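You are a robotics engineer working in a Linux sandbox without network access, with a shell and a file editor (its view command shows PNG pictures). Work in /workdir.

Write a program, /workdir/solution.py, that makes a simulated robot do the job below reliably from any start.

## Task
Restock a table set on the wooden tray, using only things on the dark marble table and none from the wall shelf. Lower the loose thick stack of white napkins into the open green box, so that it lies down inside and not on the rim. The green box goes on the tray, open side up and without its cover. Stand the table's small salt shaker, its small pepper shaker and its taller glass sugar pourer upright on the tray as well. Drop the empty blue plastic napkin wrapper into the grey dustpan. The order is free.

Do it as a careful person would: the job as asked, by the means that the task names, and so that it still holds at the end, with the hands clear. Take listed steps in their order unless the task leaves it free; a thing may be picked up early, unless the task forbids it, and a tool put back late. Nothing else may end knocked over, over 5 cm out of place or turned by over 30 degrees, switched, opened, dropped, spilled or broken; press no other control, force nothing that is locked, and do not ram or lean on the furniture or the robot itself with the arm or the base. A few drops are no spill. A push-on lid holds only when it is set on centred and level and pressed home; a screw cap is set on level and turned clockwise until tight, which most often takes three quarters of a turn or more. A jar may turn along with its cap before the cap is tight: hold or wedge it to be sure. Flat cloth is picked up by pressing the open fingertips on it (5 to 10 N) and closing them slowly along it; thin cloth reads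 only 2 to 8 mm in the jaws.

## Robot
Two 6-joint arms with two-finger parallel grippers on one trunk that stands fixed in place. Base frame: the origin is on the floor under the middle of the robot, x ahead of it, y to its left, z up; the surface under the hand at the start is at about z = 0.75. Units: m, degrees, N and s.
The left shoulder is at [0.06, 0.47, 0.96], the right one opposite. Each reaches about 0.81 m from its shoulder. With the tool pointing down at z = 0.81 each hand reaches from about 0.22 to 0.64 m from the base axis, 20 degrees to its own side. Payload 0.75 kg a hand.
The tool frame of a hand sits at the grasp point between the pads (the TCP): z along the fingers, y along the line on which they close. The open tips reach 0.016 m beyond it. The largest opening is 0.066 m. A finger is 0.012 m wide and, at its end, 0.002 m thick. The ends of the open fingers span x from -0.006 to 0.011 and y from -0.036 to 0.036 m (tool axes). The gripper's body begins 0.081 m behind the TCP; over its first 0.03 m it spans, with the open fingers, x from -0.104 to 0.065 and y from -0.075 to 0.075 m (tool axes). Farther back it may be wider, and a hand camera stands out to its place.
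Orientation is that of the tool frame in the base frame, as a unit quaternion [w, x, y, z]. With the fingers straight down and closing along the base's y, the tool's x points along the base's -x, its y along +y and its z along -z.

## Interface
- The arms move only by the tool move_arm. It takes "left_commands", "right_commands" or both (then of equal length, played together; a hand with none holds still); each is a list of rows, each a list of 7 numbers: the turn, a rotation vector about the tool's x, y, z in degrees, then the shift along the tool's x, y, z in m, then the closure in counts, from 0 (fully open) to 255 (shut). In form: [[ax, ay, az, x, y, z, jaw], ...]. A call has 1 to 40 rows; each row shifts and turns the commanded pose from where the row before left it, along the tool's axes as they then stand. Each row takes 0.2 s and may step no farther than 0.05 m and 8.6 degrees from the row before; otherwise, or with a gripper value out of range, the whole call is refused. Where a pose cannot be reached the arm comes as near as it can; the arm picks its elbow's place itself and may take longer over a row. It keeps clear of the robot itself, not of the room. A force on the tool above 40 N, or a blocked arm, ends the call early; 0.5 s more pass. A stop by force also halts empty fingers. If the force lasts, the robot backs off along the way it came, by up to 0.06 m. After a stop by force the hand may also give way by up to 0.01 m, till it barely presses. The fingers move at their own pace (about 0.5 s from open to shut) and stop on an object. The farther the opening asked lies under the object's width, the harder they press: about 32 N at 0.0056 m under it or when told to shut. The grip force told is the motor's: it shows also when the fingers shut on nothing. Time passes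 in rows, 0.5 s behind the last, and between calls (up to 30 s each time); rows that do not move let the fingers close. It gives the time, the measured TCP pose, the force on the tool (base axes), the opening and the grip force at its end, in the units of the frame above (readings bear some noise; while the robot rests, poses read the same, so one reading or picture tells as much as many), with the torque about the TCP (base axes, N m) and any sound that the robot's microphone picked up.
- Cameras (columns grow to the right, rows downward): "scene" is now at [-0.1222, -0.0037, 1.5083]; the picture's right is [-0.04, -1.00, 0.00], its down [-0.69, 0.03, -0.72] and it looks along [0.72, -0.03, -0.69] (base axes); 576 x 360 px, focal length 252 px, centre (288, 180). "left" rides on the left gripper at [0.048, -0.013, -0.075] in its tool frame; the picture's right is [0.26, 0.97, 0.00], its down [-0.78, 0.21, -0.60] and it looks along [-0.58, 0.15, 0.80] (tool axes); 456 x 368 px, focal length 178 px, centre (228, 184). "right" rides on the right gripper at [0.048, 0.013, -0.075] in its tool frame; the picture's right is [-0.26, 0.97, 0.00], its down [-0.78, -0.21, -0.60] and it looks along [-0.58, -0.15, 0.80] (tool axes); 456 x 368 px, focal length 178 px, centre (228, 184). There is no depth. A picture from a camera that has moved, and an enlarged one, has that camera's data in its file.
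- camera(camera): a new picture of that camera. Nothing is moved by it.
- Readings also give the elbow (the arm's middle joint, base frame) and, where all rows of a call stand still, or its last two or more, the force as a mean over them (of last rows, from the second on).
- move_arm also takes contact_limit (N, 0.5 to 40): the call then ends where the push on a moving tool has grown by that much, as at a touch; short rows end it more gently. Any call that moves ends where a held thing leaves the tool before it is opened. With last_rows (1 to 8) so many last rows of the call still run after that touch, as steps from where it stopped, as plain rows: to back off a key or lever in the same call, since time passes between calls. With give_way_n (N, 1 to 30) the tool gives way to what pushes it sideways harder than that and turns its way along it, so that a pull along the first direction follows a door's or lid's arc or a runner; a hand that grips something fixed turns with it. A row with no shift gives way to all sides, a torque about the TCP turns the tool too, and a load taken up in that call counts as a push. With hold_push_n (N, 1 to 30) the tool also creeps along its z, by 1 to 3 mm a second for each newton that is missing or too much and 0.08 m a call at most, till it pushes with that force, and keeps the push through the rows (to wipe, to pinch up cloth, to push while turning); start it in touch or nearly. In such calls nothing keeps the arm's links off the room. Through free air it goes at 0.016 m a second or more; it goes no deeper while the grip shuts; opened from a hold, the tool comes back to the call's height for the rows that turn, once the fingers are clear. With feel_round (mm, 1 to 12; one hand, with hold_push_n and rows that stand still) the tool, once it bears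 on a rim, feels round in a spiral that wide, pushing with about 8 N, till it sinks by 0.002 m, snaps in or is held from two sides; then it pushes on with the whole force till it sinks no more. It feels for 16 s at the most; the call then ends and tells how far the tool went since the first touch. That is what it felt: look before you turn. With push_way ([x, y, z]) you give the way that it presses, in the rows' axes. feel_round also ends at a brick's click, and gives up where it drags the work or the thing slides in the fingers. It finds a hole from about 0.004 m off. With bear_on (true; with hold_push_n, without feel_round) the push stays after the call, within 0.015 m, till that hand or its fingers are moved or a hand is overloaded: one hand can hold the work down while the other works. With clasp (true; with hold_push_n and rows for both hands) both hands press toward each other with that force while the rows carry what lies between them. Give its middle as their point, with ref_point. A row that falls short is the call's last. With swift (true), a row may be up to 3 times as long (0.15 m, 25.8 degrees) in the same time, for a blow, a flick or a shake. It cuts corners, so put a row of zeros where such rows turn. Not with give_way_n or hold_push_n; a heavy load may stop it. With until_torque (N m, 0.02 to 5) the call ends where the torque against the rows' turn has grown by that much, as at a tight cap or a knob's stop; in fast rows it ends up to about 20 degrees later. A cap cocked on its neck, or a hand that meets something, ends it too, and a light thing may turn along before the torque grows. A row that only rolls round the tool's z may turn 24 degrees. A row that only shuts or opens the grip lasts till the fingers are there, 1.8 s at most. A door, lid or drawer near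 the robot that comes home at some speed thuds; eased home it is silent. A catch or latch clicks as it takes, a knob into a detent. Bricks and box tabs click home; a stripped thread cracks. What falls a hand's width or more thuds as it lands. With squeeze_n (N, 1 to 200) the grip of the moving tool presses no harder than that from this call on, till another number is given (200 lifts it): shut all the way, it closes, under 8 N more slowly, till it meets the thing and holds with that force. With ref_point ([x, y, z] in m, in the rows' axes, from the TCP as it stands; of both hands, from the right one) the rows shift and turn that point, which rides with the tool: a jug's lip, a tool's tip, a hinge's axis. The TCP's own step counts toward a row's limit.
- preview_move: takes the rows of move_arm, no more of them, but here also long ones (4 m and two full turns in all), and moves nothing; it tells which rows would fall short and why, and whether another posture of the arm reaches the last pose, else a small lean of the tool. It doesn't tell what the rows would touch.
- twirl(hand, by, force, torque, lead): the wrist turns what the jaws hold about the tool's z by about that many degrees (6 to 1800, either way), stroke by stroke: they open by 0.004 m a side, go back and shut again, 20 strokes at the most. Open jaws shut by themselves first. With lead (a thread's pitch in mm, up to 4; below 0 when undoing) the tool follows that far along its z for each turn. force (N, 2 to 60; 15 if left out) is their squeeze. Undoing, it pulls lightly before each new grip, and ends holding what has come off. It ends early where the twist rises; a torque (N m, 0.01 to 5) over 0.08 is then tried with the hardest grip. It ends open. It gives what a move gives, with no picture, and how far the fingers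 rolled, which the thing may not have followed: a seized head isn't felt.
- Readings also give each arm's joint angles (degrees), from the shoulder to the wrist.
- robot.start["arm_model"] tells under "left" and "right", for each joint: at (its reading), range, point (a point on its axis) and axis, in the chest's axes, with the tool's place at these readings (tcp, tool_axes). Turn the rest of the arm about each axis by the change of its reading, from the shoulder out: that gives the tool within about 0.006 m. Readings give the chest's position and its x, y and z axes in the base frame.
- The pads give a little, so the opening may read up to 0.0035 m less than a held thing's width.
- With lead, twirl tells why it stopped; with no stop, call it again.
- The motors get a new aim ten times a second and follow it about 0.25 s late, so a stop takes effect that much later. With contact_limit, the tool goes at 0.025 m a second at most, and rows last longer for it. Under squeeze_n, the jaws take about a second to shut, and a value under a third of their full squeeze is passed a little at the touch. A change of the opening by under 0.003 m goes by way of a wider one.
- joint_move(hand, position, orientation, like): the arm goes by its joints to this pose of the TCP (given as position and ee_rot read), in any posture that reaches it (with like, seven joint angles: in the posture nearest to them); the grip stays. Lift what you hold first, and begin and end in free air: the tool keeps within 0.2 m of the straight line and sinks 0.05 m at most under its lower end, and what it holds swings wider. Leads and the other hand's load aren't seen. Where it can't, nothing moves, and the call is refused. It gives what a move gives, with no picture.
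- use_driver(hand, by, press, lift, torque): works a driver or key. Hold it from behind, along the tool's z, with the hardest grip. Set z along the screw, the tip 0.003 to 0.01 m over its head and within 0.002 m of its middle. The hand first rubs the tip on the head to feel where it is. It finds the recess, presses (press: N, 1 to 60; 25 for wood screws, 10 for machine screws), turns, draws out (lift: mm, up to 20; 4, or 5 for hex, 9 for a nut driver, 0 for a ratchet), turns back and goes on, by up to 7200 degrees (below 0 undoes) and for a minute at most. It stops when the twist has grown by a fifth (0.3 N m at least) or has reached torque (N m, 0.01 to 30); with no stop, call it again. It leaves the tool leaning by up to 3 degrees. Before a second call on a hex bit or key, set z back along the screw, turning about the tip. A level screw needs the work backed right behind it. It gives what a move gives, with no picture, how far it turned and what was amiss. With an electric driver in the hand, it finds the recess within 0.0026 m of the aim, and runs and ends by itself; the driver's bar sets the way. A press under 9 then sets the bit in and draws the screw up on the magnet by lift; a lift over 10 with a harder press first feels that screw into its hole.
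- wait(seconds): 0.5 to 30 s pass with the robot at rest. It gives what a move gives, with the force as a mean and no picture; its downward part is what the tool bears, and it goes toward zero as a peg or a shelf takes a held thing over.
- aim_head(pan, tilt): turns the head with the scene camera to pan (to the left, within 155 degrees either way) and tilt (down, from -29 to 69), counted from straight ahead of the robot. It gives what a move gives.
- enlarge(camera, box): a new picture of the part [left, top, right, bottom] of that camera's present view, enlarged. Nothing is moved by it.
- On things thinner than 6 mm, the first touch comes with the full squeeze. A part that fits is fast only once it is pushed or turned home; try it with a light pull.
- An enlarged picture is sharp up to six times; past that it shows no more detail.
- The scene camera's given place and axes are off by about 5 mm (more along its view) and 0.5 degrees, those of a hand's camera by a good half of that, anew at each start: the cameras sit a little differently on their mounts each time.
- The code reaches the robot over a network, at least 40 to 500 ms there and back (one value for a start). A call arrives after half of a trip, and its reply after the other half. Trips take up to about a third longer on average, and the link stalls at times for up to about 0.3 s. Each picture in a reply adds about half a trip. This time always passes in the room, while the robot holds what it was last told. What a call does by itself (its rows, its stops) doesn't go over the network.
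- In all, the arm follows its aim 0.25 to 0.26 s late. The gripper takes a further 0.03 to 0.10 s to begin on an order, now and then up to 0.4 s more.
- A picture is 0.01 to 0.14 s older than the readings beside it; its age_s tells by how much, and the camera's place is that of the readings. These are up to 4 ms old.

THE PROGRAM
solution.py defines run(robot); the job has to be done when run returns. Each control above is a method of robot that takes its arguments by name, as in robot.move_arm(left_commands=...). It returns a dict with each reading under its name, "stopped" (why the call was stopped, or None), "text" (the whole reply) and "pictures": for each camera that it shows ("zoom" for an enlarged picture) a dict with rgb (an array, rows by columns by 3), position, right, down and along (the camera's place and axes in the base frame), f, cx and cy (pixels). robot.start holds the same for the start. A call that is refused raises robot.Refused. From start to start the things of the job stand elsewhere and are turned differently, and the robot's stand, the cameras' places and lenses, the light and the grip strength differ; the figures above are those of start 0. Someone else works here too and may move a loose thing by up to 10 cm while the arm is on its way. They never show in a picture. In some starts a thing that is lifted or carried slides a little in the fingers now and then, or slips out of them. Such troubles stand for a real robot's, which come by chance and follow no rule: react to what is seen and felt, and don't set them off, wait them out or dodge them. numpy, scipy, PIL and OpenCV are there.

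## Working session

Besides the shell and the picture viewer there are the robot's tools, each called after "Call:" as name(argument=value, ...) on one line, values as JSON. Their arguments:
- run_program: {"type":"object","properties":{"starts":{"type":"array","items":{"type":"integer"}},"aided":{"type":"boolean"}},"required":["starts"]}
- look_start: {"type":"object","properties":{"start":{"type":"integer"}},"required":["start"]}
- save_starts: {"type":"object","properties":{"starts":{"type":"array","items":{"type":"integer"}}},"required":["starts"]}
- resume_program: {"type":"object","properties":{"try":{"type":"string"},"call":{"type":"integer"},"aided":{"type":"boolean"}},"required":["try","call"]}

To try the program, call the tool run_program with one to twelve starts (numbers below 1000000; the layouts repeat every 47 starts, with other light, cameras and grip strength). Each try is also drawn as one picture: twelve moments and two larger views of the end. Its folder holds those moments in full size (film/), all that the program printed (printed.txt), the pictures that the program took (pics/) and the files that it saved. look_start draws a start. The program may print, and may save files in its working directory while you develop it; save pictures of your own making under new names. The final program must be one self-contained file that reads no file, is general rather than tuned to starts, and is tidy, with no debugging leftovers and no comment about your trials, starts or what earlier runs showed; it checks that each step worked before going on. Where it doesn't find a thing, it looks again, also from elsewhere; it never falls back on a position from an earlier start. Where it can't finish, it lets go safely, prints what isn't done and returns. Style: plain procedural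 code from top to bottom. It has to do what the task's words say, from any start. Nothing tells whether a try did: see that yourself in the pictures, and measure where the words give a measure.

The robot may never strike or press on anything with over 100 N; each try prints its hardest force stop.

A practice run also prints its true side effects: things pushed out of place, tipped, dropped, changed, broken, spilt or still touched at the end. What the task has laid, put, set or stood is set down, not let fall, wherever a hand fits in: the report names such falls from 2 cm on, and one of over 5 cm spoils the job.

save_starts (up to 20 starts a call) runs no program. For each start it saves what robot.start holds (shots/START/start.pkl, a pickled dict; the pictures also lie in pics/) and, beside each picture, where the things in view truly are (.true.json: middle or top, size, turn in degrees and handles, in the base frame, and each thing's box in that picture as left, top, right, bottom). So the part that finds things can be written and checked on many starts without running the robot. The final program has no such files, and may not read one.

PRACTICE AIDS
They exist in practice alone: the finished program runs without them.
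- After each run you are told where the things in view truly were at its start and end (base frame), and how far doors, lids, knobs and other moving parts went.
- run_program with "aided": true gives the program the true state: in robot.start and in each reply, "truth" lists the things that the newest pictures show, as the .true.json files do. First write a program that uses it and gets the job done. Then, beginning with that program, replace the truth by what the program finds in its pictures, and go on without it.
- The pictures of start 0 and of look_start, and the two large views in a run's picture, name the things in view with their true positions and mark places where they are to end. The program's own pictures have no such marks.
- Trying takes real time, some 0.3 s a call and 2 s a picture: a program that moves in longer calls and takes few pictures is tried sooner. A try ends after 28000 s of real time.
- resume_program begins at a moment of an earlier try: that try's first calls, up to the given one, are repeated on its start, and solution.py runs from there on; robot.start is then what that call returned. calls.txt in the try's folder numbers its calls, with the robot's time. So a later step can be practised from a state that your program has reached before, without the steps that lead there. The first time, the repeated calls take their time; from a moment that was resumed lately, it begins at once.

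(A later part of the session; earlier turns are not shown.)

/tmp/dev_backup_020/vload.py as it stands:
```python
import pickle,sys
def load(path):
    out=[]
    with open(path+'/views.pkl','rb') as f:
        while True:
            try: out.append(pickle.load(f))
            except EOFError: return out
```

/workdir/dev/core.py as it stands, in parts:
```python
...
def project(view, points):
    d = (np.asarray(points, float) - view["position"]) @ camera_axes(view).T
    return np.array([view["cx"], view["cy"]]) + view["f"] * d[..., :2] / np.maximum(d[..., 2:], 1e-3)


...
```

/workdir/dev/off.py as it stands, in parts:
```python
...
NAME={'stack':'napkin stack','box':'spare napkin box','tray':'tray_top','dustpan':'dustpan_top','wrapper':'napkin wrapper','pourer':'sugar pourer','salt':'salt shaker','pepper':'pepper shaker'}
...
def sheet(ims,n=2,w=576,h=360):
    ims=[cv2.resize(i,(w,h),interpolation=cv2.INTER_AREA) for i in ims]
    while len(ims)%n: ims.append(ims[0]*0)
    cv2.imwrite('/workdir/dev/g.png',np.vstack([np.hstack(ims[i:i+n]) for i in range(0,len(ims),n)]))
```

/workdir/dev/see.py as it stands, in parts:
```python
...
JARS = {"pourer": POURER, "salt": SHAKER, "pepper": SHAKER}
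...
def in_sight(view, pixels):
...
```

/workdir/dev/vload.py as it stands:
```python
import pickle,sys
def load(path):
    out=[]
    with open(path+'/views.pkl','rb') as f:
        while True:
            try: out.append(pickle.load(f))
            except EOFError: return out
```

```bash
cd /workdir; cat dev/plan.py
```

```text
# ------------------------------------------------------------------ planning
TRAY_FLOOR = TABLE + 0.009
# What each thing takes up: middle (x, y), half length, half width, rounding and height, in its own axes.
SOLIDS = {
    "deck": [(0, 0, 0.18, 0.7, 0, 0.085)],
    "stack": [(0, 0, 0.052, 0.052, 0, 0.034)],
    "box": [(0, 0, 0.058, 0.058, 0, 0.06)],
    "cream box": [(0, 0, 0.06, 0.06, 0, 0.07), (0, 0, 0.02, 0.02, 0.025, 0.14)],
    "tray": [(0.122, 0, 0.008, 0.18, 0, 0.042), (-0.122, 0, 0.008, 0.18, 0, 0.042),
             (0, 0.172, 0.13, 0.008, 0, 0.062), (0, -0.172, 0.13, 0.008, 0, 0.062)],
    "dustpan": [(0, 0, 0.085, 0.123, 0, 0.05), (-0.145, 0, 0.066, 0.014, 0, 0.064)],
    "wrapper": [(0, 0, 0.08, 0.09, 0, 0.042)],
    "pourer": [(0, 0, 0, 0, 0.034, 0.135)],
    "salt": [(0, 0, 0, 0, 0.021, 0.088)],
    "pepper": [(0, 0, 0, 0, 0.021, 0.088)],
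}
FALLEN_SOLIDS = {name: [(0, 0, rings[0, 1] / 2, rings[3, 0], 0, 2 * rings[4, 0])] for name, rings in JARS.items()}
# Sections of a finger along the tool's z: its two edges in x, and its thickness.
FINGER_SHAPE = ((0.016, -0.002, 0.010, 0.002), (-0.005, -0.009, 0.013, 0.011), (-0.025, -0.015, 0.016, 0.02),
                (-0.05, -0.02, 0.028, 0.028), (-0.07, -0.02, 0.028, 0.03))
GRIPPER_BODY = np.r_[np.mgrid[-0.104:0.065:8j, -0.075:0.075:7j, -0.081:-0.111:2j].reshape(3, -1).T,
                     np.mgrid[-0.04:0.04:2j, -0.04:0.04:2j, -0.14:-0.22:3j].reshape(3, -1).T]
JOINT_LIMITS = np.radians([[-170, -100, 34, -160, 15, -160], [170, 67, 160, 160, 121, 160]])
NOTHING = np.zeros((0, 3))


def finger_points(opening, side):
    return np.array([[x, side * (opening / 2 + y), z] for z, front, back, thick in FINGER_SHAPE
                     for x in (front, back) for y in (0, thick)])


def hand_points(opening):
    """Points all over the fingers, the gripper's body and the wrist, in the tool frame."""
    return np.r_[finger_points(opening, 1), finger_points(opening, -1), GRIPPER_BODY]


def footprint(name, p, yaw):
    """Points all over the foot of a thing."""
    _, _, length, width, rounding, _ = SOLIDS[name][0]
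    angles = np.arange(24) * np.pi / 12
    ways = np.c_[np.cos(angles), np.sin(angles), np.zeros(24)]
    edge = ways / np.abs(ways).max(1, keepdims=True) * [length, width, 0] + ways * rounding
    return p + np.r_[edge, edge[::3] / 2, edge[:1] * 0] @ rot_z(yaw).T


def distances(points, skip=()):
    """How far each of some points lies from the known things."""
    least = np.full(len(points), np.inf)
    for name, thing in things.items():
        if name not in skip:
            local = (points - thing["p"]) @ rot_z(thing["yaw"])
            for x, y, length, width, rounding, height in (FALLEN_SOLIDS if thing.get("tilt") else SOLIDS)[name]:
                outside = np.abs(local[:, :2] - [x, y]) - [length, width]
                beside = np.hypot(*np.maximum(outside, 0).T) + np.minimum(outside.max(1), 0) - rounding
                least = np.minimum(least, np.maximum(beside, local[:, 2] - height))
    return least


def clearance(points, skip=()):
    return distances(points, skip).min()


def floor_under(points):
    """Some points, let down on to the tray or the table."""
    inside = False
    if "tray" in things:
        local = (points - things["tray"]["p"]) @ rot_z(things["tray"]["yaw"])
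        inside = np.all(np.abs(local[..., :2]) < [0.114, 0.164], -1)
    return points * [1, 1, 0] + np.multiply.outer(np.where(inside, TRAY_FLOOR, TABLE), UP)


def strain(hand, p, R):
    """How awkward a tool pose is for the arm: near 0 when it is easy, and above 10 when it is out of reach."""
    q = inverse(hand, p, R)
    margins = np.minimum(q - JOINT_LIMITS[0], JOINT_LIMITS[1] - q)
    roll = abs(twist(hand, p, R))
    if margins.min() < 0 or roll > np.radians(150):
        return 20 - margins.min()
    return 3 * np.exp(-margins.min() / 0.15) + 3 * np.exp(-margins[2] / 0.25) + 0.3 * roll**2


def cost(hand, p, R, opening, skip=(), lift=0.06):
    """How awkward and how cramped a tool pose is, with some lift from it; above 10 it won't do."""
    awkward = max(strain(hand, p, R), strain(hand, p + UP * lift, R))
    if awkward > 10:
        return awkward + 10
    return awkward + 10 * np.exp(-(clearance(p + hand_points(opening) @ R.T, skip) - 0.003) / 0.008)


def route(hand, p, R, step, lowest):
    """Tool poses up, across and down to a pose, at the least height that keeps the hand and its load clear."""
    start = at, axes = tool_pose(hand)
    points = np.r_[hand_points(arms[hand]["opening"]), arms[hand]["load"]]
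    floor = max(min(at[2], p[2]), lowest)
    for height in np.arange(floor, floor + 0.2, 0.015):
        above = (np.r_[at[:2], max(at[2], height)], axes), (np.r_[p[:2], max(p[2], height)], R)
        for bow in (0, 0.15, -0.15, 0.3, -0.3):
            across = line(hand, *above, step, bow)
            if (bow == 0 or strain(hand, *across[len(across) // 2]) < 10) \
                    and clearance(np.concatenate([a + points @ b.T for a, b in across])) > 0.018:
                return line(hand, start, above[0], step) + [above[0]] + across + [above[1]] \
                    + line(hand, above[1], (p, R), step)
    return line(hand, start, above[0], step) + line(hand, *above, step) + line(hand, above[1], (p, R), step)


def quarter_turns(yaw):
    return yaw + np.arange(4) * np.pi / 2


def nearest_quarter(yaw, to):
    return to + wrap(yaw - to, np.pi / 2)


def tool_for(pose, held):
    """The tool pose that brings a held thing to a pose."""
    R = pose[1] @ held[1].T
    return pose[0] - R @ held[0], R


def in_tool(hand, pose):
    """A pose as seen from a hand's tool frame."""
    at, axes = tool_pose(hand)
    return axes.T @ (pose[0] - at), axes.T @ pose[1]


def on_tray(x, y):
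    """A point of the tray's floor, given in the tray's axes."""
    tray = things["tray"]
    return np.r_[tray["p"][:2], TRAY_FLOOR] + rot_z(tray["yaw"]) @ [x, y, 0]


def tray_spots(margin, hand, count):
    """The spots on the tray, so far from its walls, that lie nearest to a shoulder, in the tray's axes."""
    spots = np.mgrid[margin - 0.114:0.114 - margin:7j, margin - 0.164:0.164 - margin:13j].reshape(2, -1).T
    return np.array(sorted(spots, key=lambda spot: reach_to(hand, on_tray(*spot)))[:count])


def reach_to(hand, p):
    return np.hypot(p[0] - SHOULDER[0], p[1] + SIDE[hand] * SHOULDER[1])


def wall_grip(p, yaw, side, lean):
    """The tool pose that pinches the left (1) or right (-1) wall of a box whose walls run along `yaw`."""
    R = pointing(yaw, lean)
    tips = p + side * 0.0567 * R[:, 1] + UP * 0.042
    return tips - 0.016 * R[:, 2] - 0.004 * R[:, 0] + heading(yaw) * 0.008 * np.tan(lean), R


def plan_box(skip=()):
    """The cost, the hand, its grip (side, lean, heading), and the box's spot and turn on the tray."""
    box, skip = things["box"], ("box", "stack", *skip)
    places = []
    for spot in tray_spots(0.072, "left", 24):
        for turn in np.arange(24) * np.pi / 12:
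            p, yaw = on_tray(*spot), things["tray"]["yaw"] + turn
            room = clearance(footprint("box", p, yaw), skip)
            if room > 0.003:
                places.append((10 * np.exp(-(room - 0.003) / 0.007) + 10 * reach_to("left", p), spot, turn, p, yaw))
    options = []
    for hand in SIDE:
        for lean in np.radians([20, 30, 40, 50]):
            for side in (1, -1):
                pick, pick_yaw = min((cost(hand, *wall_grip(box["p"], yaw, side, lean), 0.03, skip), yaw)
                                     for yaw in quarter_turns(box["yaw"]))
                options += [(pick + cramped + cost(hand, *wall_grip(p, yaw, side, lean), 0.02, skip) + lean,
                             hand, side, lean, pick_yaw, spot, turn)
                            for cramped, spot, turn, p, yaw in places if abs(wrap(yaw - bearing(hand, p))) < 1.2]
    return min(options, key=lambda option: option[0], default=None)


def is_on_tray(name):
    return name in things and things[name]["p"][2] > TABLE + 0.005 and not things[name].get("tilt")


def jar_spot(name):
    """A spot on the tray for a jar that leaves room, nearer to the right arm, for those to come, and for the box."""
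    waiting = [other for other in JARS if other != name and not is_on_tray(other)]
    spots = tray_spots(0.05, "right", 55)
    points = np.array([on_tray(*spot) for spot in spots])
    reach = np.array([reach_to("right", p) for p in points])
    single = np.exp((reach - 0.66) / 0.04) + np.exp(-(distances(points, (name, "tray")) - 0.055) / 0.012)
    plan = plan_box(skip=("wrapper", name, *waiting)) if "box" in things and not is_on_tray("box") else None
    if plan:
        single += np.exp(-(np.linalg.norm(spots - plan[5], axis=1) - 0.125) / 0.012)
    close = np.exp(-(np.linalg.norm(spots[:, None] - spots, axis=2) - 0.078) / 0.012)
    sets = np.array(list(combinations(range(len(spots)), len(waiting) + 1)))
    total = single[sets].sum(1)
    for a, b in combinations(range(len(waiting) + 1), 2):
        total += 2.5 * close[sets[:, a], sets[:, b]]
    return spots[sets[total.argmin(), -1]]


JAR_GRIP = {"pourer": 0.121, "salt": 0.07, "pepper": 0.07}


def jar_grip(name, foot, yaw, lean):
    R = pointing(yaw, lean)
    return foot + UP * JAR_GRIP[name] - 0.003 * R[:, 0], R


def plan_jar(hand, name, target):
    """The cost, the hand's lean, and its headings for picking a jar up and for setting it down."""
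    def pose_cost(foot, yaw, lean, opening):
        p, R = jar_grip(name, foot, yaw, lean)
        return max(cost(hand, p, R, opening, (name,)), cost(hand, p - 0.07 * R[:, 2], R, opening, (name,), 0))

    def best_heading(foot, lean, opening):
        return min((pose_cost(foot, yaw, lean, opening), yaw)
                   for yaw in bearing(hand, foot) + np.radians(np.arange(-90, 91, 15)))

    options = []
    for lean in np.radians([0, 10, 20, 30, 40, 50]):
        pick, pick_yaw = best_heading(things[name]["p"], lean, FULL_OPENING)
        place, place_yaw = best_heading(target, lean, 2 * JARS[name][1, 0] + 0.02)
        options.append((pick + place + 2 * lean, lean, pick_yaw, place_yaw))
    return min(options)


def raising(name, lean, swing):
    """Tool poses that hold a fallen jar's cap and tip the jar up on to its foot, swinging it round by so much."""
    jar, rings = things[name], JARS[name]
    p, R = jar_grip(name, np.array([-rings[4, 0], 0, 0]), np.pi * (lean < 0), lean)
    rim = jar["p"] - heading(jar["yaw"]) * rings[0, 1] / 2
    turns = [rot_z(jar["yaw"] + swing * share) @ rot_y(FALLEN * (1 - share)) for share in np.linspace(0, 1, 25)]
    return [(rim + turn @ (p - 0.007 * R[:, 2]), turn @ R) for turn in turns]


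def plan_raising(name):
    """The cost, the hand, its lean against the jar's axis, and the swing for standing a fallen jar up."""
    def pose_cost(hand, p, R):
        lowest = (p + GRIPPER_BODY @ R.T)[:, 2].min() - things[name]["p"][2]
        return cost(hand, p, R, 2 * JARS[name][1, 0] + 0.01, (name,), 0.03) + np.exp(-(lowest - 0.025) / 0.006)

    options = []
    for lean in np.radians([-65, -55, -45, -35, 35, 45, 55, 65, 75]):
        for swing in np.radians([-90, -45, 0, 45, 90]):
            poses = raising(name, lean, swing)[::4]
            for hand in SIDE:
                costs = [pose_cost(hand, *pose) for pose in poses]
                jerk = np.abs(np.diff([inverse(hand, *pose) for pose in poses], axis=0)).max()
                options.append((costs[0] + max(costs[1:]) + 8 * jerk**2 + abs(swing), hand, lean, swing))
    return min(options)


PINCH_LEAN, PINCH_TOUCH, PINCH_OPEN, STACK_TILT = np.radians(55), 0.036, 0.06, np.radians(30)


def edge_grip(p, yaw, roll, opening):
    """The tool pose with one fingertip low on the stack's side and the other over its top; `yaw` heads for its middle."""
    R = pointing(yaw, PINCH_LEAN) @ rot_z(roll)
    across = heading(yaw) * np.cos(PINCH_LEAN) + UP * np.sin(PINCH_LEAN)
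    return p - heading(yaw) * 0.0485 + UP * 0.003 + across * (opening / 2 + 0.002) - R @ [0.004, 0, 0.016], R


def stack_in_box(yaw, gap, height):
    """The stack's pose, dipping toward `yaw`, with its low end so far from the box's wall and so high over the table."""
    R = rot_z(yaw) @ rot_y(STACK_TILT)
    ahead = 0.0555 - gap - 0.0515 * np.cos(STACK_TILT) - 0.034 * np.sin(STACK_TILT)
    return things["box"]["p"] + heading(yaw) * ahead + UP * (height + 0.0515 * np.sin(STACK_TILT)), R


def plan_stack():
    """The cost, the hand's roll, and its headings for pinching the stack and for lowering it into the box."""
    def best_heading(yaw, pose, opening, skip):
        """Of four headings; a hand that comes from the side leaves the head camera a free view."""
        return min((cost("left", *pose(a), opening, skip, 0.075) + wrap(a + np.pi / 2) ** 2, a) for a in quarter_turns(yaw))

    stack, options = things["stack"], []
    for roll in (np.pi / 2, -np.pi / 2):
        p, R = edge_grip(np.zeros(3), 0, roll, PINCH_TOUCH)
        held = (-R.T @ p, R.T)
        pick, pick_yaw = best_heading(stack["yaw"], lambda a: edge_grip(stack["p"] - heading(a) * 0.015, a, roll, PINCH_OPEN),
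                                      PINCH_OPEN, ("stack",))
        place, place_yaw = best_heading(things["box"]["yaw"], lambda a: tool_for(stack_in_box(a, 0, 0.003), held),
                                        0.04, ("stack", "box"))
        options.append((pick + place, roll, pick_yaw, place_yaw))
    return min(options)


def way_out(hand):
    """The shortest level shift that takes the pinched stack out from under and beside other things."""
    stack, (p, R) = things["stack"], tool_pose(hand)
    edge, fingers = footprint("stack", stack["p"], stack["yaw"]), p + hand_points(arms[hand]["opening"]) @ R.T
    for length in np.arange(0, 0.12, 0.01):
        room, way = max((min(clearance(edge + length * heading(a), ("stack",)),
                             clearance(fingers + length * heading(a), ("stack",))), a) for a in np.arange(16) * np.pi / 8)
        if room > 0.012:
            return length * heading(way)
    return np.zeros(3)
```

```bash
cd /workdir; cat dev/act.py; cat dev/devlib.py; cat /tmp/x.py
```

```text
# ------------------------------------------------------------ looking around
def travel(hand, p, R, step=0.04, lowest=0.0, opening=None):
    """Go over the things on the table to a tool pose. Returns why it stopped, if it did."""
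    return follow(hand, route(hand, np.asarray(p, float), R, step, lowest), opening)


def park(hand):
    home = np.array([0.22, 0.49 * SIDE[hand], 1.06])
    if np.linalg.norm(tool_pose(hand)[0] - home) > 0.03:
        travel(hand, home, pointing(0), lowest=0.95, opening=FULL_OPENING)


def take_over(hand):
    """Get the other arm out of this one's way."""
    park("left" if hand == "right" else "right")


def hide(view, points):
    """Mark the part of a picture that a convex thing covers as hidden."""
    hull = cv2.convexHull(np.clip(project(view, points), -9999, 9999).astype(np.int32))
    return dict(view, hidden=cv2.fillConvexPoly(view["hidden"].astype(np.uint8), hull, 1) > 0)


def head_view(point, radius=0.2, loads=True):
    """An enlarged head-camera picture around a point, with the arms and what they hold marked as hidden."""
    view = close_view(point, radius)
    link = cuboid(0.07, 0.07, -0.035, 0.035)
    for hand, arm in arms.items():
        (p, R), joints = tool_pose(hand), forward(hand, arm["q"])[3]
        parts = [finger_points(arm["opening"], 1), finger_points(arm["opening"], -1), GRIPPER_BODY]
        if loads and len(arm["load"]):
            parts.append(arm["load"] + 0.12 * (arm["load"] - arm["load"].mean(0)))
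        for part in parts:
            view = hide(view, p + part @ R.T)
        for k in (1, 2):
            view = hide(view, np.r_[joints[k] + link, joints[k + 1] + link])
    return view


def find(name, view):
    """Look for a thing in a picture and note where it is. Says whether it was found."""
    if name not in JARS:
        found = find_wrapper(view) if name == "wrapper" else find_block(view, name)
    elif name in things:
        found = find_jar(view, name, things[name].get("tilt", 0))
    else:
        found = find_jar(view, name, 0) or find_jar(view, name, FALLEN)
    devfound(name, found, view)  # DEV
    if found:
        things[name] = found
    return bool(found)


def glance(name):
    """Look for a thing about where it was last seen, from the head and from a hand that is near it."""
    p = things[name]["p"]
    near = [hand_view(hand) for hand in SIDE if np.linalg.norm(tool_pose(hand)[0] - p) < 0.25]
    if name in JARS:
        return any(find(name, view) for view in near) or find(name, head_view(p + UP * 0.06))
    return find(name, head_view(p + UP * 0.03)) or any(find(name, view) for view in near)


def unmoved(name, slack=0.012):
    """Whether a thing is still to be seen where it was."""
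    before = things[name]
    return glance(name) and np.linalg.norm(things[name]["p"] - before["p"]) < slack


def search(name):
    """Look for a thing where it was, then all over the table from the head, then from both hands."""
    if name in things and glance(name):
        return True
    for hand in SIDE:
        park(hand)
    last = things.pop(name, None)
    if last and find(name, head_view(last["p"] + UP * 0.03)) or find(name, from_head(table_view())):
        return True
    for hand, side in SIDE.items():
        for x, y in ((0.22, 0.35), (0.4, 0.35), (0.4, 0.1), (0.22, 0.1)):
            travel(hand, [x, y * side, 1.0], pointing(0))
            if find(name, hand_view(hand)):
                return True
        park(hand)
    things.update({name: last} if last else {})
    return False


def survey():
    """Map the table and find the things on it with the head camera."""
    note(state["robot"].aim_head(pan=0, tilt=50))
    for hand in SIDE:
        park(hand)
    view = table_view()
    state["table colour"] = marble_pattern(view)[2]
    tray = find_block(from_head(view), "tray")
    if tray:
        state["head error"] = fit_block(from_head(view), "tray", tray["p"], tray["yaw"], (0.1, 0.1, 0.02, 0, 0, 1), 0.015)["lift"]
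        log("head error", state["head error"], tray["score"])  # DEV
    view = from_head(view)
    state["marble"], bare, _ = marble_pattern(view, view["hidden"])
    state["bare"] = bare > 0
    things["deck"] = {"p": UP * TABLE, "yaw": 0}
    for name in ("tray", "dustpan", "stack", "box", "cream box", "wrapper", *JARS):
        find(name, view)
    devsave("survey", view)  # DEV


def calibrate(hand):
    """Find out how an arm's readings differ from the truth."""
    side = SIDE[hand]
    views = []
    for x, y, yaw, lean in ((0.33, 0.10, -60, 0), (0.33, 0.27, 20, -15), (0.42, 0.40, -10, 10)):
        move(hand, [x, y * side, 0.98], pointing(np.radians(yaw * side), np.radians(lean)), step=0.04)
        views.append(picture(hand))
    find_mount(hand, views + [state["robot"].start["pictures"][hand]])
    for view in views[::-1]:
        locate(hand, view)


# ------------------------------------------------------- holding, letting go
def grip(hand, least, most, rows=4):
    """Shut the jaws. Says whether something of about the right width is in them."""
    set_jaws(hand, 0, rows, squeeze_n=200)
    return least < arms[hand]["opening"] < most


def holding(hand):
    return arms[hand]["opening"] > 0.0006


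def let_go(hand, opening, back=0.09):
    """Open the jaws and draw the hand back and up."""
    set_jaws(hand, opening, 4)
    p, R = tool_pose(hand)
    away = UP - R[:, 2]
    move(hand, p + back * away / np.linalg.norm(away), R, step=0.015)


def hold_as(hand, name, held):
    """Note that a thing is in a hand, in that pose."""
    things.pop(name, None)
    ring = footprint(name, np.zeros(3), 0)
    arms[hand]["load"] = held[0] + np.r_[ring, ring + UP * SOLIDS[name][0][5]] @ held[1].T


def leave(hand, name, held):
    """Note that a held thing now stands under the hand."""
    at, axes = tool_pose(hand)
    things[name] = {"p": floor_under(at + axes @ held[0]), "yaw": yaw_of(axes @ held[1])}
    arms[hand]["load"] = NOTHING


def carry(hand, goal, holder):
    """Take a held thing to the tool pose `goal()` over its holder, following that if it is moved. Says if it got there."""
    lowest = tool_pose(hand)[0][2] + 0.03
    for _ in range(4):
        stopped = travel(hand, *goal(), 0.025, lowest)
        if not holding(hand):
            return False
        before = things[holder]["p"]
        if not stopped and (not glance(holder) or np.linalg.norm(things[holder]["p"] - before) < 0.012):
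            return holding(hand)
    return False


def set_down(hand, p, R):
    """Lower the tool to a pose and a little beyond it, till what it holds bears on something. Says if it got down."""
    for allowed in (0.002, 0.012, 0.012):
        stopped = move(hand, p - UP * 0.003, R, step=0.005)
        bears = stopped or arms[hand]["force"][2] > 15
        if tool_pose(hand)[0][2] - p[2] < (0.012 if bears else allowed):
            return holding(hand)
        if bears:
            break
    return False


def put_back(hand, p, R):
    """Set down what the hand still holds where it was picked up."""
    if holding(hand):
        travel(hand, p + UP * 0.03, R, 0.025, tool_pose(hand)[0][2] + 0.01)
        set_down(hand, p, R)


def put_on_tray(hand, name, held, spot, turn, opening):
    """Carry a gripped thing to a spot on the tray, turned so far from the tray's own heading, and set it down."""
    def over(height):
        return tool_for((on_tray(*spot) + UP * height, rot_z(things["tray"]["yaw"] + turn)), held)

    start = tool_pose(hand)
    state["set down"].discard(name)
    hold_as(hand, name, held)
    arrived = carry(hand, lambda: over(0.062), "tray")
    if arrived:
        move(hand, *over(0.045), step=0.012, within=0.002)
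    if arrived and holding(hand) and set_down(hand, *over(0)):
        state["set down"].add(name)
    else:
        put_back(hand, *start)
    leave(hand, name, held)
    let_go(hand, opening)


# --------------------------------------------------------------- the wrapper
def wrapper_in_pan():
    pan = things["dustpan"]
    x, y, _ = (things["wrapper"]["p"] - pan["p"]) @ rot_z(pan["yaw"])
    log("wrapper in pan", round(x * 1000), round(y * 1000))  # DEV
    return -0.04 < x < 0.055 and abs(y) < 0.05


def drop_wrapper(attempt):
    """Pinch the wrapper up from the table and let it fall into the dustpan."""
    hand, wrapper = "left", things["wrapper"]
    take_over(hand)
    offset, turn = (([-0.024, 0.022, 0], -5), ([-0.055, 0.005, 0], 80))[attempt % 2]
    offset = rot_z(wrapper["yaw"]) @ offset + UP * 0.018
    p, R = wrapper["p"] + offset, pointing(wrap(wrapper["yaw"] + np.radians(turn) + 0.7, np.pi) - 0.7)
    if travel(hand, p + UP * 0.1, R, opening=FULL_OPENING) or not unmoved("wrapper", 0.025):
        return
    if move(hand, p + UP * 0.05, R, within=0.003) or not unmoved("wrapper", 0.025):
        return
    move(hand, p, R, step=0.008)
    if grip(hand, 0.0003, 0.03, 10) and not move(hand, p + UP * 0.1, R, step=0.015):
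        glance("dustpan")
        pan = things["dustpan"]
        p = pan["p"] + 0.004 * heading(pan["yaw"]) + offset
        tilts = [from_vector(np.cross(heading(bearing(hand, p)), UP) * lean) @ R for lean in np.radians(np.arange(0, 41, 4))]
        R = next((tilted for tilted in tilts if strain(hand, p + UP * 0.1, tilted) < 4), tilts[-1])
        if not move(hand, p + UP * 0.1, R, step=0.02):
            move(hand, p + UP * 0.045, R, step=0.012)
    things["wrapper"]["p"] = floor_under(tool_pose(hand)[0] - offset)
    let_go(hand, FULL_OPENING, 0.12)
    park(hand)


# ------------------------------------------------------ shakers and the pourer
def stand_jar(name):
    """Take a shaker or the pourer by its cap and stand it on the tray."""
    hand, spot = "right", jar_spot(name)
    take_over(hand)
    effort, lean, yaw, end_yaw = plan_jar(hand, name, on_tray(*spot))
    log("plan", name, round(effort, 1), np.degrees([lean, yaw, end_yaw]))  # DEV
    p, R = jar_grip(name, things[name]["p"], yaw, lean)
    if effort > 25 or travel(hand, p - 0.1 * R[:, 2], R, opening=FULL_OPENING) or not unmoved(name):
        return
    p, R = jar_grip(name, things[name]["p"], yaw, lean)
    if move(hand, p - 0.045 * R[:, 2], R, step=0.015, within=0.003) or not unmoved(name):
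        return
    p, R = jar_grip(name, things[name]["p"], yaw, lean)
    move(hand, p - 0.038 * R[:, 2], R, within=0.002)
    width = 2 * JARS[name][1, 0]
    if move(hand, p, R, step=0.008, within=0.003) or not grip(hand, width - 0.008, width + 0.01):
        return let_go(hand, FULL_OPENING)
    foot, axes = in_tool(hand, (things[name]["p"], rot_z(yaw)))
    put_on_tray(hand, name, (foot * [1, 0, 1], axes), spot, end_yaw - things["tray"]["yaw"], min(width + 0.02, FULL_OPENING))


def raise_jar(name):
    """Take a fallen shaker or pourer by its cap and tip it up on to its foot."""
    effort, hand, lean, swing = plan_raising(name)
    log("plan raising", name, round(effort, 1), hand, np.degrees([lean, swing, things[name]["yaw"]]))  # DEV
    take_over(hand)
    width = 2 * JARS[name][1, 0]
    opening = min(width + 0.022, FULL_OPENING)
    p, R = raising(name, lean, swing)[0]
    if effort > 200 or travel(hand, p - 0.09 * R[:, 2], R, opening=opening) or not unmoved(name):
        return
    p, R = raising(name, lean, swing)[0]
    move(hand, p - 0.045 * R[:, 2], R, step=0.015, within=0.002)
    if not move(hand, p, R, step=0.005) and grip(hand, width - 0.008, width + 0.012):
        poses = raising(name, lean, swing)
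        follow(hand, poses[1:])
        if holding(hand):
            move(hand, *poses[-1], step=0.005)
            things[name] = {"p": floor_under(tool_pose(hand)[0]), "yaw": 0}
    devshot("raised", things[name]["p"])  # DEV
    let_go(hand, opening)


# ----------------------------------------------------------------- the stack
def stack_lies_in_box():
    view = head_view(things["box"]["p"] + UP * 0.04, 0.11)
    state["overhang"] = overhang(view)
    log("overhang", state["overhang"]); devsave("in box", view); devstack("check")  # DEV
    if state["overhang"] is None:
        return False
    things.pop("stack", None)
    return state["overhang"] < 0


def pinch_stack(hand, roll, yaw):
    """Pinch the stack's edge between its side and its top. Returns its pose in the hand, or None."""
    def pinch(opening, back=0.0):
        along = nearest_quarter(things["stack"]["yaw"], yaw)
        return edge_grip(things["stack"]["p"] - heading(along) * back, along, roll, opening)

    p, R = pinch(PINCH_OPEN, 0.018)
    if travel(hand, p + UP * 0.05, R, opening=PINCH_OPEN) or not unmoved("stack"):
        return None
    p, R = pinch(PINCH_OPEN, 0.018)
    if move(hand, p + UP * 0.015, R, step=0.015, within=0.002) or not unmoved("stack"):
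        return None
    if not (move(hand, *pinch(PINCH_OPEN, 0.018), step=0.005) or move(hand, *pinch(PINCH_OPEN), step=0.005)):
        move(hand, *pinch(PINCH_TOUCH), step=0.002, opening=PINCH_TOUCH)
        if grip(hand, 0.012, 0.03):
            return in_tool(hand, (things["stack"]["p"], rot_z(nearest_quarter(things["stack"]["yaw"], yaw))))
    return let_go(hand, PINCH_OPEN)


def measure_stack(hand, held):
    """The held stack's pose in the hand as both cameras see it. The box is looked at, too."""
    views = [hand_view(hand)]
    at, axes = tool_pose(hand)
    R = axes @ held[1]
    middle = at + axes @ held[0] + 0.017 * R[:, 2]
    views.append(head_view(middle - UP * 0.03, 0.13, loads=False))
    shape = BLOCKS["stack"][0] - UP * 0.017
    middle, R, score = fit_outline([(view, tint(view, "stack")) for view in views], shape, middle, R,
                                   np.array([0.008] * 3 + [0.15] * 3), 0.015)
    find("box", hide(views[1], middle + 1.08 * shape @ R.T))
    devair(hand, held, views, middle, R, score)  # DEV
    return in_tool(hand, (middle - 0.017 * R[:, 2], R)) if score > 0.5 else held


def lower_stack():
    """Pinch the stack by an edge and lower it into the box, far end first."""
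    def dipped(gap, height):
        return tool_for(stack_in_box(nearest_quarter(things["box"]["yaw"], state["dip"]), gap, height), held)

    hand = "left"
    take_over(hand)
    effort, roll, yaw, state["dip"] = plan_stack()
    log("plan stack", round(effort, 1), np.degrees([roll, yaw, state["dip"]]))  # DEV
    held = pinch_stack(hand, roll, yaw) if effort < 25 else None
    if held is None:
        return
    devstack("gripped")  # DEV
    shift(hand, way_out(hand) + UP * 0.004, step=0.008)
    start = tool_pose(hand)
    hold_as(hand, "stack", held)
    ready = False
    if carry(hand, lambda: dipped(0.07, 0.085), "box"):
        held = measure_stack(hand, held)
        for _ in range(3):
            p, R = dipped(0.008, 0.074)
            move(hand, p, R, step=0.015, within=0.003)
            held = measure_stack(hand, held)
            ready = holding(hand) and np.linalg.norm(dipped(0.008, 0.074)[0] - p) < 0.006
            if ready or not holding(hand):
                break
    if not ready:
        put_back(hand, *start)
        leave(hand, "stack", held)
        return let_go(hand, PINCH_OPEN)
    move(hand, *dipped(0.008, 0.068), step=0.005, within=0.0015)
    devstack("over")  # DEV
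    for gap, height in ((0.006, 0.023), (-0.002, 0.02), (-0.002, 0.002)):
        if move(hand, *dipped(gap, height), step=0.004):
            break
        devstack(f"{gap} {height}")  # DEV
    leave(hand, "stack", held)
    p, R = tool_pose(hand)
    p = p + R[:, 1] * np.sign(R[2, 1]) * 0.004
    move(hand, p, R, step=0.001, opening=PINCH_TOUCH)
    devstack("opened")  # DEV
    move(hand, p - 0.09 * R[:, 2], R, step=0.01)


def press_stack():
    """Press the high end of the stack down into the box with the fingertips."""
    hand, box = "left", things["box"]
    take_over(hand)
    yaw = nearest_quarter(box["yaw"], state.get("dip", -np.pi / 2))
    R = pointing(yaw, np.radians(10))
    p = box["p"] - heading(yaw) * 0.034 + UP * 0.052
    if travel(hand, p + UP * 0.06, R, opening=0.03) or not unmoved("box"):
        return
    move(hand, p + UP * 0.05, R, within=0.002)
    move(hand, p + heading(yaw) * 0.004, R, step=0.005)
    devstack("pressed")  # DEV
    move(hand, p + UP * 0.1 - heading(yaw) * 0.03, R, step=0.015)


# ------------------------------------------------------------------- the box
def box_on_tray():
    tray = things["tray"]
    edge = (footprint("box", things["box"]["p"], things["box"]["yaw"]) - tray["p"]) @ rot_z(tray["yaw"])
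    return "box" in state["set down"] and np.all(np.abs(edge[:, :2]) < [0.12, 0.17])


def move_box():
    """Take the box by one wall and set it on the tray."""
    plan = plan_box()
    if plan is None or plan[0] > 30:
        return
    _, hand, side, lean, yaw, spot, turn = plan
    log("plan box", round(plan[0], 1), hand, side, np.degrees([lean, yaw, turn + things["tray"]["yaw"]]), spot)  # DEV
    take_over(hand)
    p, R = wall_grip(things["box"]["p"], yaw, side, lean)
    if travel(hand, p + UP * 0.06, R, opening=0.03) or not unmoved("box"):
        return
    if move(hand, p + UP * 0.027, R, step=0.015, within=0.002) or not unmoved("box"):
        return
    yaw = nearest_quarter(things["box"]["yaw"], yaw)
    if move(hand, *wall_grip(things["box"]["p"], yaw, side, lean), step=0.008, within=0.002) or not grip(hand, 0.0006, 0.008):
        return let_go(hand, 0.025)
    put_on_tray(hand, "box", in_tool(hand, (things["box"]["p"], rot_z(yaw))), spot, turn, 0.025)
    park(hand)


# ------------------------------------------------------------------- the job
# For each thing: what has to be found for it, and the step in words.
STEPS = {
    "wrapper": (("dustpan", "wrapper"), "drop the wrapper into the dustpan"),
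    "pourer": (("tray", "pourer"), "stand the sugar pourer on the tray"),
    "salt": (("tray", "salt"), "stand the salt shaker on the tray"),
    "pepper": (("tray", "pepper"), "stand the pepper shaker on the tray"),
    "stack": (("box",), "lay the napkins into the green box"),
    "box": (("tray", "box"), "set the green box on the tray"),
}


def is_done(name):
    if name in JARS:
        return name in state["set down"] and is_on_tray(name)
    return {"wrapper": wrapper_in_pan, "stack": stack_lies_in_box, "box": box_on_tray}[name]()


def work_on(name, attempt):
    log("=====", name, attempt)  # DEV
    if name == "wrapper":
        drop_wrapper(attempt)
    elif name in JARS and things[name].get("tilt"):
        raise_jar(name)
    elif name in JARS:
        stand_jar(name)
    elif name == "box":
        move_box()
    elif state["overhang"] is not None:
        press_stack()
    elif search("stack"):
        lower_stack()


def finish(name, attempts):
    """Look, and work on a thing till it is seen to be where it belongs. Says whether it is."""
    for attempt in range(attempts + 1):
        if not all(search(needed) for needed in STEPS[name][0]):
            return False
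        if is_done(name):
            return True
        if attempt < attempts:
            work_on(name, attempt)
    return False


def run(robot):
    begin(robot)
    survey()
    for hand in ("right", "left"):
        take_over(hand)
        calibrate(hand)
    for name in DEV.get("jobs", STEPS):
        finish(name, 6)
    log("FINAL")  # DEV
    for hand in SIDE:
        park(hand)
    missing = [name for name in DEV.get("jobs", STEPS) if not finish(name, 2)]
    for hand in SIDE:
        park(hand)
    print("Not done: " + "; ".join(STEPS[name][1] for name in missing) if missing else "All done.")
    devend()  # DEV
import pickle
np.set_printoptions(precision=4,suppress=True,linewidth=250)
LOG=open('log.txt','w'); DEV={'n':-1,'truth':{},'t':0}
def log(*a):
    print(*[np.round(x,1) if isinstance(x,np.ndarray) and x.size and np.abs(x).max()>1.5 else x for x in a],file=LOG); LOG.flush()
def devnote(r):
    DEV['n']+=1; DEV['t']=r.get('time',DEV['t'])
    if 'left_position' in r: DEV['r']=r
    for t in r.get('truth',[]): DEV['truth'][t['name']+('_top' if 'top' in t else '')]=t
    return r
def devmove(h,p,R,stopped):
    at,ax=tool_pose(h); a=arms[h]
    e='jaws' if p is None else f"err={np.round(1000*(at-p),1)} rot={np.degrees(np.linalg.norm(to_vector(ax@R.T))):.1f}"
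    snd=[l for l in DEV['r']['text'].split('\n') if 'sound' in l or 'heard' in l]
    log(f"[{DEV['n']}] t={DEV['t']} {h[0]} p={at} {e} F={np.round(a['force'],0)} open={a['opening']} grip={a['grip']}",('STOP '+stopped[:110]) if stopped else '',*snd)
def T(name): return DEV['truth'][name]
def tlog(name): DEV['truth'] and log('   ',{k:v for k,v in T(name).items() if k not in('box','size')})
rad=np.radians
NAME={'stack':'napkin stack','box':'spare napkin box','tray':'tray_top','dustpan':'dustpan_top','wrapper':'napkin wrapper','pourer':'sugar pourer','salt':'salt shaker','pepper':'pepper shaker'}
def devsave(tag,view):
    import copy
    keep=lambda v:{k:x for k,x in v.items() if k not in TINTS and k not in('colours','light') and isinstance(k,str)}
    with open('views.pkl','ab') as f:
        pickle.dump(dict(tag=tag,n=DEV['n'],views=[keep(v) for v in (view if isinstance(view,list) else [view])],truth=dict(DEV['truth']),things=copy.deepcopy(things),colour=state['table colour'],tool={h:tool_pose(h) for h in arms},opening={h:arms[h]['opening'] for h in arms}),f)
def tpos(name):
    t=DEV['truth'].get(NAME.get(name))
    return None if t is None else np.array(t.get('centre',t.get('top')))
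def devfound(name,f,view):
    t=DEV['truth'].get(NAME.get(name)); e=''
    if f and t:
        d=(f['p']-tpos(name))*[1,1,0]
        if name=='box' and 'off' not in DEV: DEV['off']=d
        e=f"vs truth {(d[:2]*1000).round(0)}"
        if t.get('tilt'): e+=f" TILT {t['tilt']} z {tpos(name)[2]}"
        if f.get('tilt'): e+=' FALLEN'
        if 'yaw' in t and name in BLOCKS: e+=f" {np.degrees(wrap(f['yaw']-rad(t['yaw']+90*(name=='tray')),BLOCKS[name][1])):.1f}"
    log(f"[{DEV['n']}] found",name,'hand' if 'table' in view else 'head',f and f"{f['p'].round(3)} {np.degrees(f['yaw']):.0f} s={f['score']:.2f}",e)
    if view['rgb'].shape[1]<1000: devsave('spot '+name,view)
def devshot(tag,p):
    devsave(tag,close_view(p+UP*.03,.16))
def devstack(tag):
    if not DEV['truth']: return
    devsave('stack '+tag,close_view(things['box']['p']+UP*.05,.12) if tag!='gripped' else close_view(things['stack']['p'],.12)); s=T('napkin stack'); b=T('spare napkin box')
    log('>>',tag,'stack-box',((np.array(s['centre'])-b['centre'])*1000).round(),'top',s['top_z'],'box',b['centre'],b['yaw'],b['tilt'],'open',arms['left']['opening'],arms['left']['force'].round())
def devair(hand,held,views,middle,R,score):
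    at,axes=tool_pose(hand); e=''
    if DEV['truth']:
        t=T('napkin stack'); e=f"c err {((middle-t['centre']-DEV['off'])*1000).round(1)}"
    log('>> air',f'{score:.2f}','open',arms[hand]['opening'],'turn',np.degrees(to_vector((axes@held[1]).T@R)).round(1),'shift',((axes@held[1]).T@(middle-.017*R[:,2]-at-axes@held[0])*1000).round(1),e)
    devsave('air',views)
def devend():
    devsave('end',close_view(np.array([.5,.1,.76]),.33))
_begin=begin
def begin(robot):
    for h in SIDE:
        if h not in robot.start.get('pictures',{}):
            robot.start.update({k:v for k,v in robot.move_arm(**{h+'_commands':[[0]*7]*4}).items() if k!='pictures'})
            robot.start.setdefault('pictures',{})[h]=robot.camera(camera=h)['pictures'][h]
    _begin(robot)
def run(robot):
    begin(robot); set_jaws('right',FULL_OPENING); survey(); take_over('right'); calibrate('right'); park('right')
    hand='right'
    for name in JARS:
        t=DEV['truth'].get(NAME[name])
        if not t or not t.get('tilt'): continue
        things[name]=dict(p=floor_under(np.array(t['centre'])),yaw=0,tilt=FALLEN); glance(name)
        rings=JARS[name]; width=2*rings[1,0]
        for sq in (30,12,6,3):
            jar=things[name]; rim=jar['p']-heading(jar['yaw'])*rings[0,1]/2
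            cap=np.array([-rings[4,0],0,(rings[1,1]+rings[2,1])/2])
            R=pointing(bearing(hand,jar['p'])+wrap(jar['yaw']-bearing(hand,jar['p']),np.pi))
            arc=[(rim+rot_z(jar['yaw'])@rot_y(FALLEN*(1-s))@cap+UP*.006-.004*R[:,0],R) for s in np.linspace(0,1,25)]
            travel(hand,arc[0][0]+UP*.07,R,opening=min(width+.022,.066)); hand_view(hand)
            move(hand,arc[0][0]+UP*.04,R,within=.002); move(hand,*arc[0],step=.005)
            set_jaws(hand,0,6,squeeze_n=sq); set_jaws(hand,0,6)
            o=arms[hand]['opening']; g=arms[hand]['grip']
            follow(hand,arc[1:]); shift(hand,UP*.012,step=.004); devshot('hang',jar['p']); t=T(NAME[name])
            print(name,'squeeze',sq,'grip',g,'open',o,arms[hand]['opening'],'tilt',t.get('tilt'),t['centre'])
            if t.get('tilt',0)<25:
                move(hand,*arc[-1],step=.003); shift(hand,-UP*.003); let_go(hand,.066); devshot('stood',jar['p']); print(T(NAME[name])); break
            follow(hand,arc[::-1]); let_go(hand,min(width+.022,.066)); park(hand); glance(name)
```

```bash
cd /workdir; cat dev/off.py; cat dev/t_jarset.py; cat dev/t_jar4.py; cat dev/exp_drop.py; cat dev/sum.py; cat dev/ends.py; ls runs | tail -30
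```

```text
import sys; sys.path.insert(0,'/workdir/dev')
from vload import *
for f in ('core','see','plan'): exec(open(f'/workdir/dev/{f}.py').read())
np.set_printoptions(precision=3,suppress=True,linewidth=200)
def log(*a): pass
NAME={'stack':'napkin stack','box':'spare napkin box','tray':'tray_top','dustpan':'dustpan_top','wrapper':'napkin wrapper','pourer':'sugar pourer','salt':'salt shaker','pepper':'pepper shaker'}
def use(r):
    state['table colour']=r['colour']; things.clear(); things.update(r['things']); return r['views'][0]
def draw(v,shape=None,p=None,R=None,t=None):
    im=v['rgb'][...,::-1].copy() if t is None else cv2.cvtColor((tint(v,t).clip(0,1)*255).astype(np.uint8),cv2.COLOR_GRAY2BGR)
    if 'hidden' in v: im[v['hidden']]=im[v['hidden']]//2+np.uint8([40,0,0])
    if shape is not None:
        pts,_=outline(v,shape,p,R)
        for u in project(v,p+pts@R.T): cv2.circle(im,tuple(np.clip(u,-9,9999).astype(int)),1,(0,0,255),-1)
    return im
def sheet(ims,n=2,w=576,h=360):
    ims=[cv2.resize(i,(w,h),interpolation=cv2.INTER_AREA) for i in ims]
    while len(ims)%n: ims.append(ims[0]*0)
    cv2.imwrite('/workdir/dev/g.png',np.vstack([np.hstack(ims[i:i+n]) for i in range(0,len(ims),n)]))
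exec(open('/workdir/dev/off.py').read())
import glob
S=[]
for d in sorted(glob.glob('runs/019*/views.pkl')+glob.glob('runs/02[01]*/views.pkl')):
    for r in load(d[:-10]):
        names=[r['tag'][5:]] if r['tag'][5:] in JARS else list(JARS) if r['tag'] in('survey','end') else []
        for name in names:
            t=r['truth'].get(NAME[name])
            if t is None: continue
            v=r['views'][0]
            if r['tag']=='end': v=dict(v)
            S.append(dict(run=d.split('/')[1],n=r['n'],tag=r['tag'],name=name,view=v,colour=r['colour'],things=r['things'],c=np.array(t['centre']),tilt=t.get('tilt'),kind='hand' if 'table' in v else 'head',t=t))
pickle.dump(S,open('/tmp/jarset.pkl','wb'))
print(len(S),sum(s['kind']=='hand' for s in S)); print([ (s['run'],s['n'],s['t']) for s in S if s['tilt']][:2])
exec(open('/workdir/dev/off.py').read())
import time
S=pickle.load(open('/tmp/jarset.pkl','rb')); bad=0; sc=[]
for s in S:
    if s['tag']=='end': continue
    v=s['view']; state['table colour']=s['colour']; name=s['name']; foot=s['c']*[1,1,0]
    things.clear(); things.update(s['things'])
    if s['tilt']:
        if s['run']=='021_start15' and s['kind']=='hand': continue
        t0=time.time(); things[name]=dict(p=floor_under(foot)+[.03,.02,0],yaw=0); u=find_jar(v,name,0,.13); f=find_jar(v,name,FALLEN,.2)
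        print('LYING',s['run'],s['n'],name,s['kind'],'upright:',u and round(u['score'],2),'fallen:',f and (((f['p']-foot)[:2]*1000).round(),round(np.degrees(f['yaw'])),round(f['score'],2)),s['t']['yaw'],f'{time.time()-t0:.0f}s')
    else:
        if s['tag']=='survey':
            for k in list(JARS)[list(JARS).index(name):]: things.pop(k,None)
        else: things[name]=dict(p=floor_under(foot)+[.03,.02,0],yaw=0)
        f=find_jar(v,name,0,1 if s['tag']=='survey' else .13)
        if f: sc.append(f['score'])
        if f is None or np.linalg.norm((f['p']-foot)[:2])>.02: print(s['run'],s['n'],s['tag'],name,s['kind'],f and (((f['p']-foot)[:2]*1000).round(),round(f['score'],2)),end=' | ')
    for k in [k for k in v if k in('colours','light') or isinstance(k,tuple)]: v.pop(k)
print(); print(np.percentile(sc,[0,2,5,50,100]))
import os
_travel=travel; _hold_as=hold_as
def hold_as(hand,name,held):
    DEV['held']=name; _hold_as(hand,name,held)
def travel(hand,p,R,step=0.04,lowest=0.0,opening=None):
    name=DEV.get('held')
    if len(arms[hand]['load']) and name in DEV['drop']:
        share=DEV['drop'].pop(name); path=route(hand,np.asarray(p,float),R,step,lowest)
        if share is None: share=np.random.default_rng(int(abs(p[0])*1e6)).uniform(.15,.9)
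        k=max(2,int(len(path)*share))
        follow(hand,path[:k]); arms[hand]['jaw']=0; follow(hand,(path[k:]+path[-1:]*3)[:3]); set_jaws(hand,0)
        log('DROPPED',name,round(share,2)); devshot('dropped',floor_under(tool_pose(hand)[0]))
        return 'dropped'
    return _travel(hand,p,R,step,lowest,opening)
import sys,glob,re
for d in sorted(glob.glob(f'/workdir/runs/{sys.argv[1]}_*'),key=lambda d:int(d.split('start')[1])):
    L=open(d+'/log.txt').read().split('\n'); o=[]
    for l in L:
        if l.startswith('====='):
            if not l.endswith(' 0'): o.append('RETRY'+l[5:])
        elif 'STOP' in l: o.append(l.split(' ')[0]+(' SLIPPED' if 'left the tool' in l else ' FORCE' if 'force on' in l else l[l.index('STOP'):][:90]))
        elif l.endswith('None ') and 'found' in l: o.append(l.strip().replace('found ','no ').replace(' None',''))
        elif l.startswith('overhang') and 'None' not in l: o.append('oh %.1f'%(1000*float(l.split()[1])))
        elif l.startswith(('DROPPED','plan raising','FINAL')): o.append(l)
        elif 'FALLEN' in l or 'TILT' in l: o.append(re.sub(r'\[ ?0\.\d+ .*?\]','',l).replace('found ','').replace('vs truth ',''))
        elif 'sound' in l or 'heard' in l: o.append(l.split(' ')[0]+l[l.index('grip'):][9:120])
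    print(d.split('/')[-1],'|',' ; '.join(o))
exec(open('/workdir/dev/off.py').read())
import glob
ims=[]
for d in sorted(glob.glob(f'runs/{sys.argv[1]}*/views.pkl'),key=lambda d:int(d.split('start')[1][:-10])):
    r=load(d[:-10])[-1]; v=use(r); im=draw(v); c=project(v,(r['things']['tray']['p']+r['things']['dustpan']['p'])/2+[0,-.02,.03]).astype(int)
    im=im[max(c[1]-65,0):c[1]+65,max(c[0]-180,0):c[0]+180].copy(); cv2.putText(im,d.split('/')[1],(2,12),0,.4,(0,255,255),1); ims.append(im)
sheet(ims,3,480,173)
015_start21
015_start5
016_start5
017_start11
017_start5
018_start5
019_start5
019_start7
020_start0
020_start1
020_start2
020_start3
020_start4
020_start6
020_start8
020_start9
021_start10
021_start11
021_start12
021_start13
021_start14
021_start15
022_start16
022_start17
022_start18
022_start20
023_start18
024_start20
025_start18
026_start20
```

```bash
cd /workdir; cat > dev/t_lyset.py <<'E'
exec(open('/workdir/dev/off.py').read())
import glob
S=[]
for d in sorted(glob.glob('runs/021_start15/views.pkl')+glob.glob('runs/02[2-9]*/views.pkl')+glob.glob('runs/03*/views.pkl')):
    rs=load(d[:-10]); first=[r for r in rs if r['tag']=='survey'][0]['views'][0]
    for r in rs:
        for name in JARS:
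            t=r['truth'].get(NAME[name])
            if t is None or t.get('tilt',0)<80: continue
            if r['tag'] not in ('spot '+name,'end','dropped','survey'): continue
            v=r['views'][0]; c=np.array(t['centre'])
            if not in_sight(v,project(v,c[None]))[0]: continue
            S.append(dict(run=d.split('/')[1],n=r['n'],tag=r['tag'],name=name,view=v,first=first,colour=r['colour'],things=r['things'],c=c,kind='hand' if 'table' in v else 'head',t=t))
pickle.dump(S,open('/tmp/lyset.pkl','wb'))
for i,s in enumerate(S): print(i,s['run'],s['n'],s['tag'],s['name'],s['kind'],s['c'],s['t'].get('yaw'),s['t']['tilt'],s['view']['rgb'].shape[:2],round(s['view']['f']))
E
python3 dev/t_lyset.py | cut -c1-130 | awk 'NR%3==1' | head -50
```

```text
0 021_start15 68 spot pourer pourer head [ 0.457 -0.316  0.781] 12.0 93 (360, 576) 996
3 021_start15 110 spot pourer pourer hand [ 0.457 -0.316  0.781] 12.0 93 (368, 456) 178
6 022_start16 229 end salt head [ 0.218 -0.237  0.769] -48.0 93 (360, 576) 539
9 022_start17 43 spot pourer pourer head [ 0.493 -0.085  0.79 ] 179.0 93 (360, 576) 992
12 022_start17 66 spot pourer pourer head [0.534 0.053 0.79 ] -178.0 93 (360, 576) 811
15 022_start17 213 spot salt salt head [ 0.431 -0.076  0.778] -63.0 93 (360, 576) 892
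18 022_start18 38 dropped pourer head [ 0.352 -0.431  0.781] -11.0 93 (360, 576) 1117
21 022_start18 48 spot pourer pourer hand [ 0.352 -0.431  0.781] -11.0 93 (368, 456) 178
24 022_start20 108 spot salt salt head [ 0.291 -0.244  0.769] -53.0 93 (360, 576) 847
27 022_start20 136 spot salt salt head [ 0.291 -0.244  0.769] -53.0 93 (360, 576) 782
30 022_start20 169 dropped pepper head [0.585 0.052 0.778] -95.0 93 (360, 576) 1270
33 022_start20 180 spot pepper pepper hand [0.585 0.052 0.778] -95.0 93 (368, 456) 178
36 022_start20 197 spot pepper pepper hand [0.614 0.026 0.778] -68.0 93 (368, 456) 178
39 022_start20 208 spot pepper pepper hand [0.614 0.026 0.778] -68.0 93 (368, 456) 178
42 022_start20 232 spot salt salt head [ 0.291 -0.244  0.769] -53.0 93 (360, 576) 847
45 022_start20 244 spot pepper pepper hand [0.614 0.026 0.778] -68.0 93 (368, 456) 178
48 022_start20 255 spot pepper pepper hand [0.614 0.026 0.778] -68.0 93 (368, 456) 178
51 022_start20 264 end salt head [ 0.291 -0.244  0.769] -53.0 93 (360, 576) 535
54 024_start20 9 survey salt head [ 0.291 -0.244  0.769] -53.0 93 (1295, 2073) 1016
57 025_start18 35 spot pourer pourer head [ 0.354 -0.429  0.78 ] -13.0 93 (360, 576) 894
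60 026_start20 33 spot salt salt head [ 0.291 -0.241  0.769] -52.0 93 (360, 576) 782
```

```bash
cd /workdir; cat > /tmp/a.py <<'E'
exec(open('/workdir/dev/off.py').read())
S=pickle.load(open('/tmp/lyset.pkl','rb')); ims=[]; seen=set()
for i,s in enumerate(S):
    key=(s['name'],tuple(s['c'].round(2)),s['kind'])
    if key in seen and s['tag']!='survey' or s['tag'] in('dropped',): continue
    seen.add(key)
    v=s['view']; c=project(v,s['c']); r=0.09*v['f']/np.linalg.norm(s['c']-v['position'])
    k=110/r; im=cv2.warpAffine(v['rgb'][...,::-1],np.array([[k,0,120-k*c[0]],[0,k,110-k*c[1]]]),(240,220),flags=cv2.INTER_CUBIC)
    cv2.putText(im,f"{i} {s['name']} {s['kind']} {s['t']['yaw']}",(2,12),0,.4,(0,255,255),1); ims.append(im)
sheet(ims,6,240,220); print(len(ims))
E
python3 /tmp/a.py
```

```text
20
```

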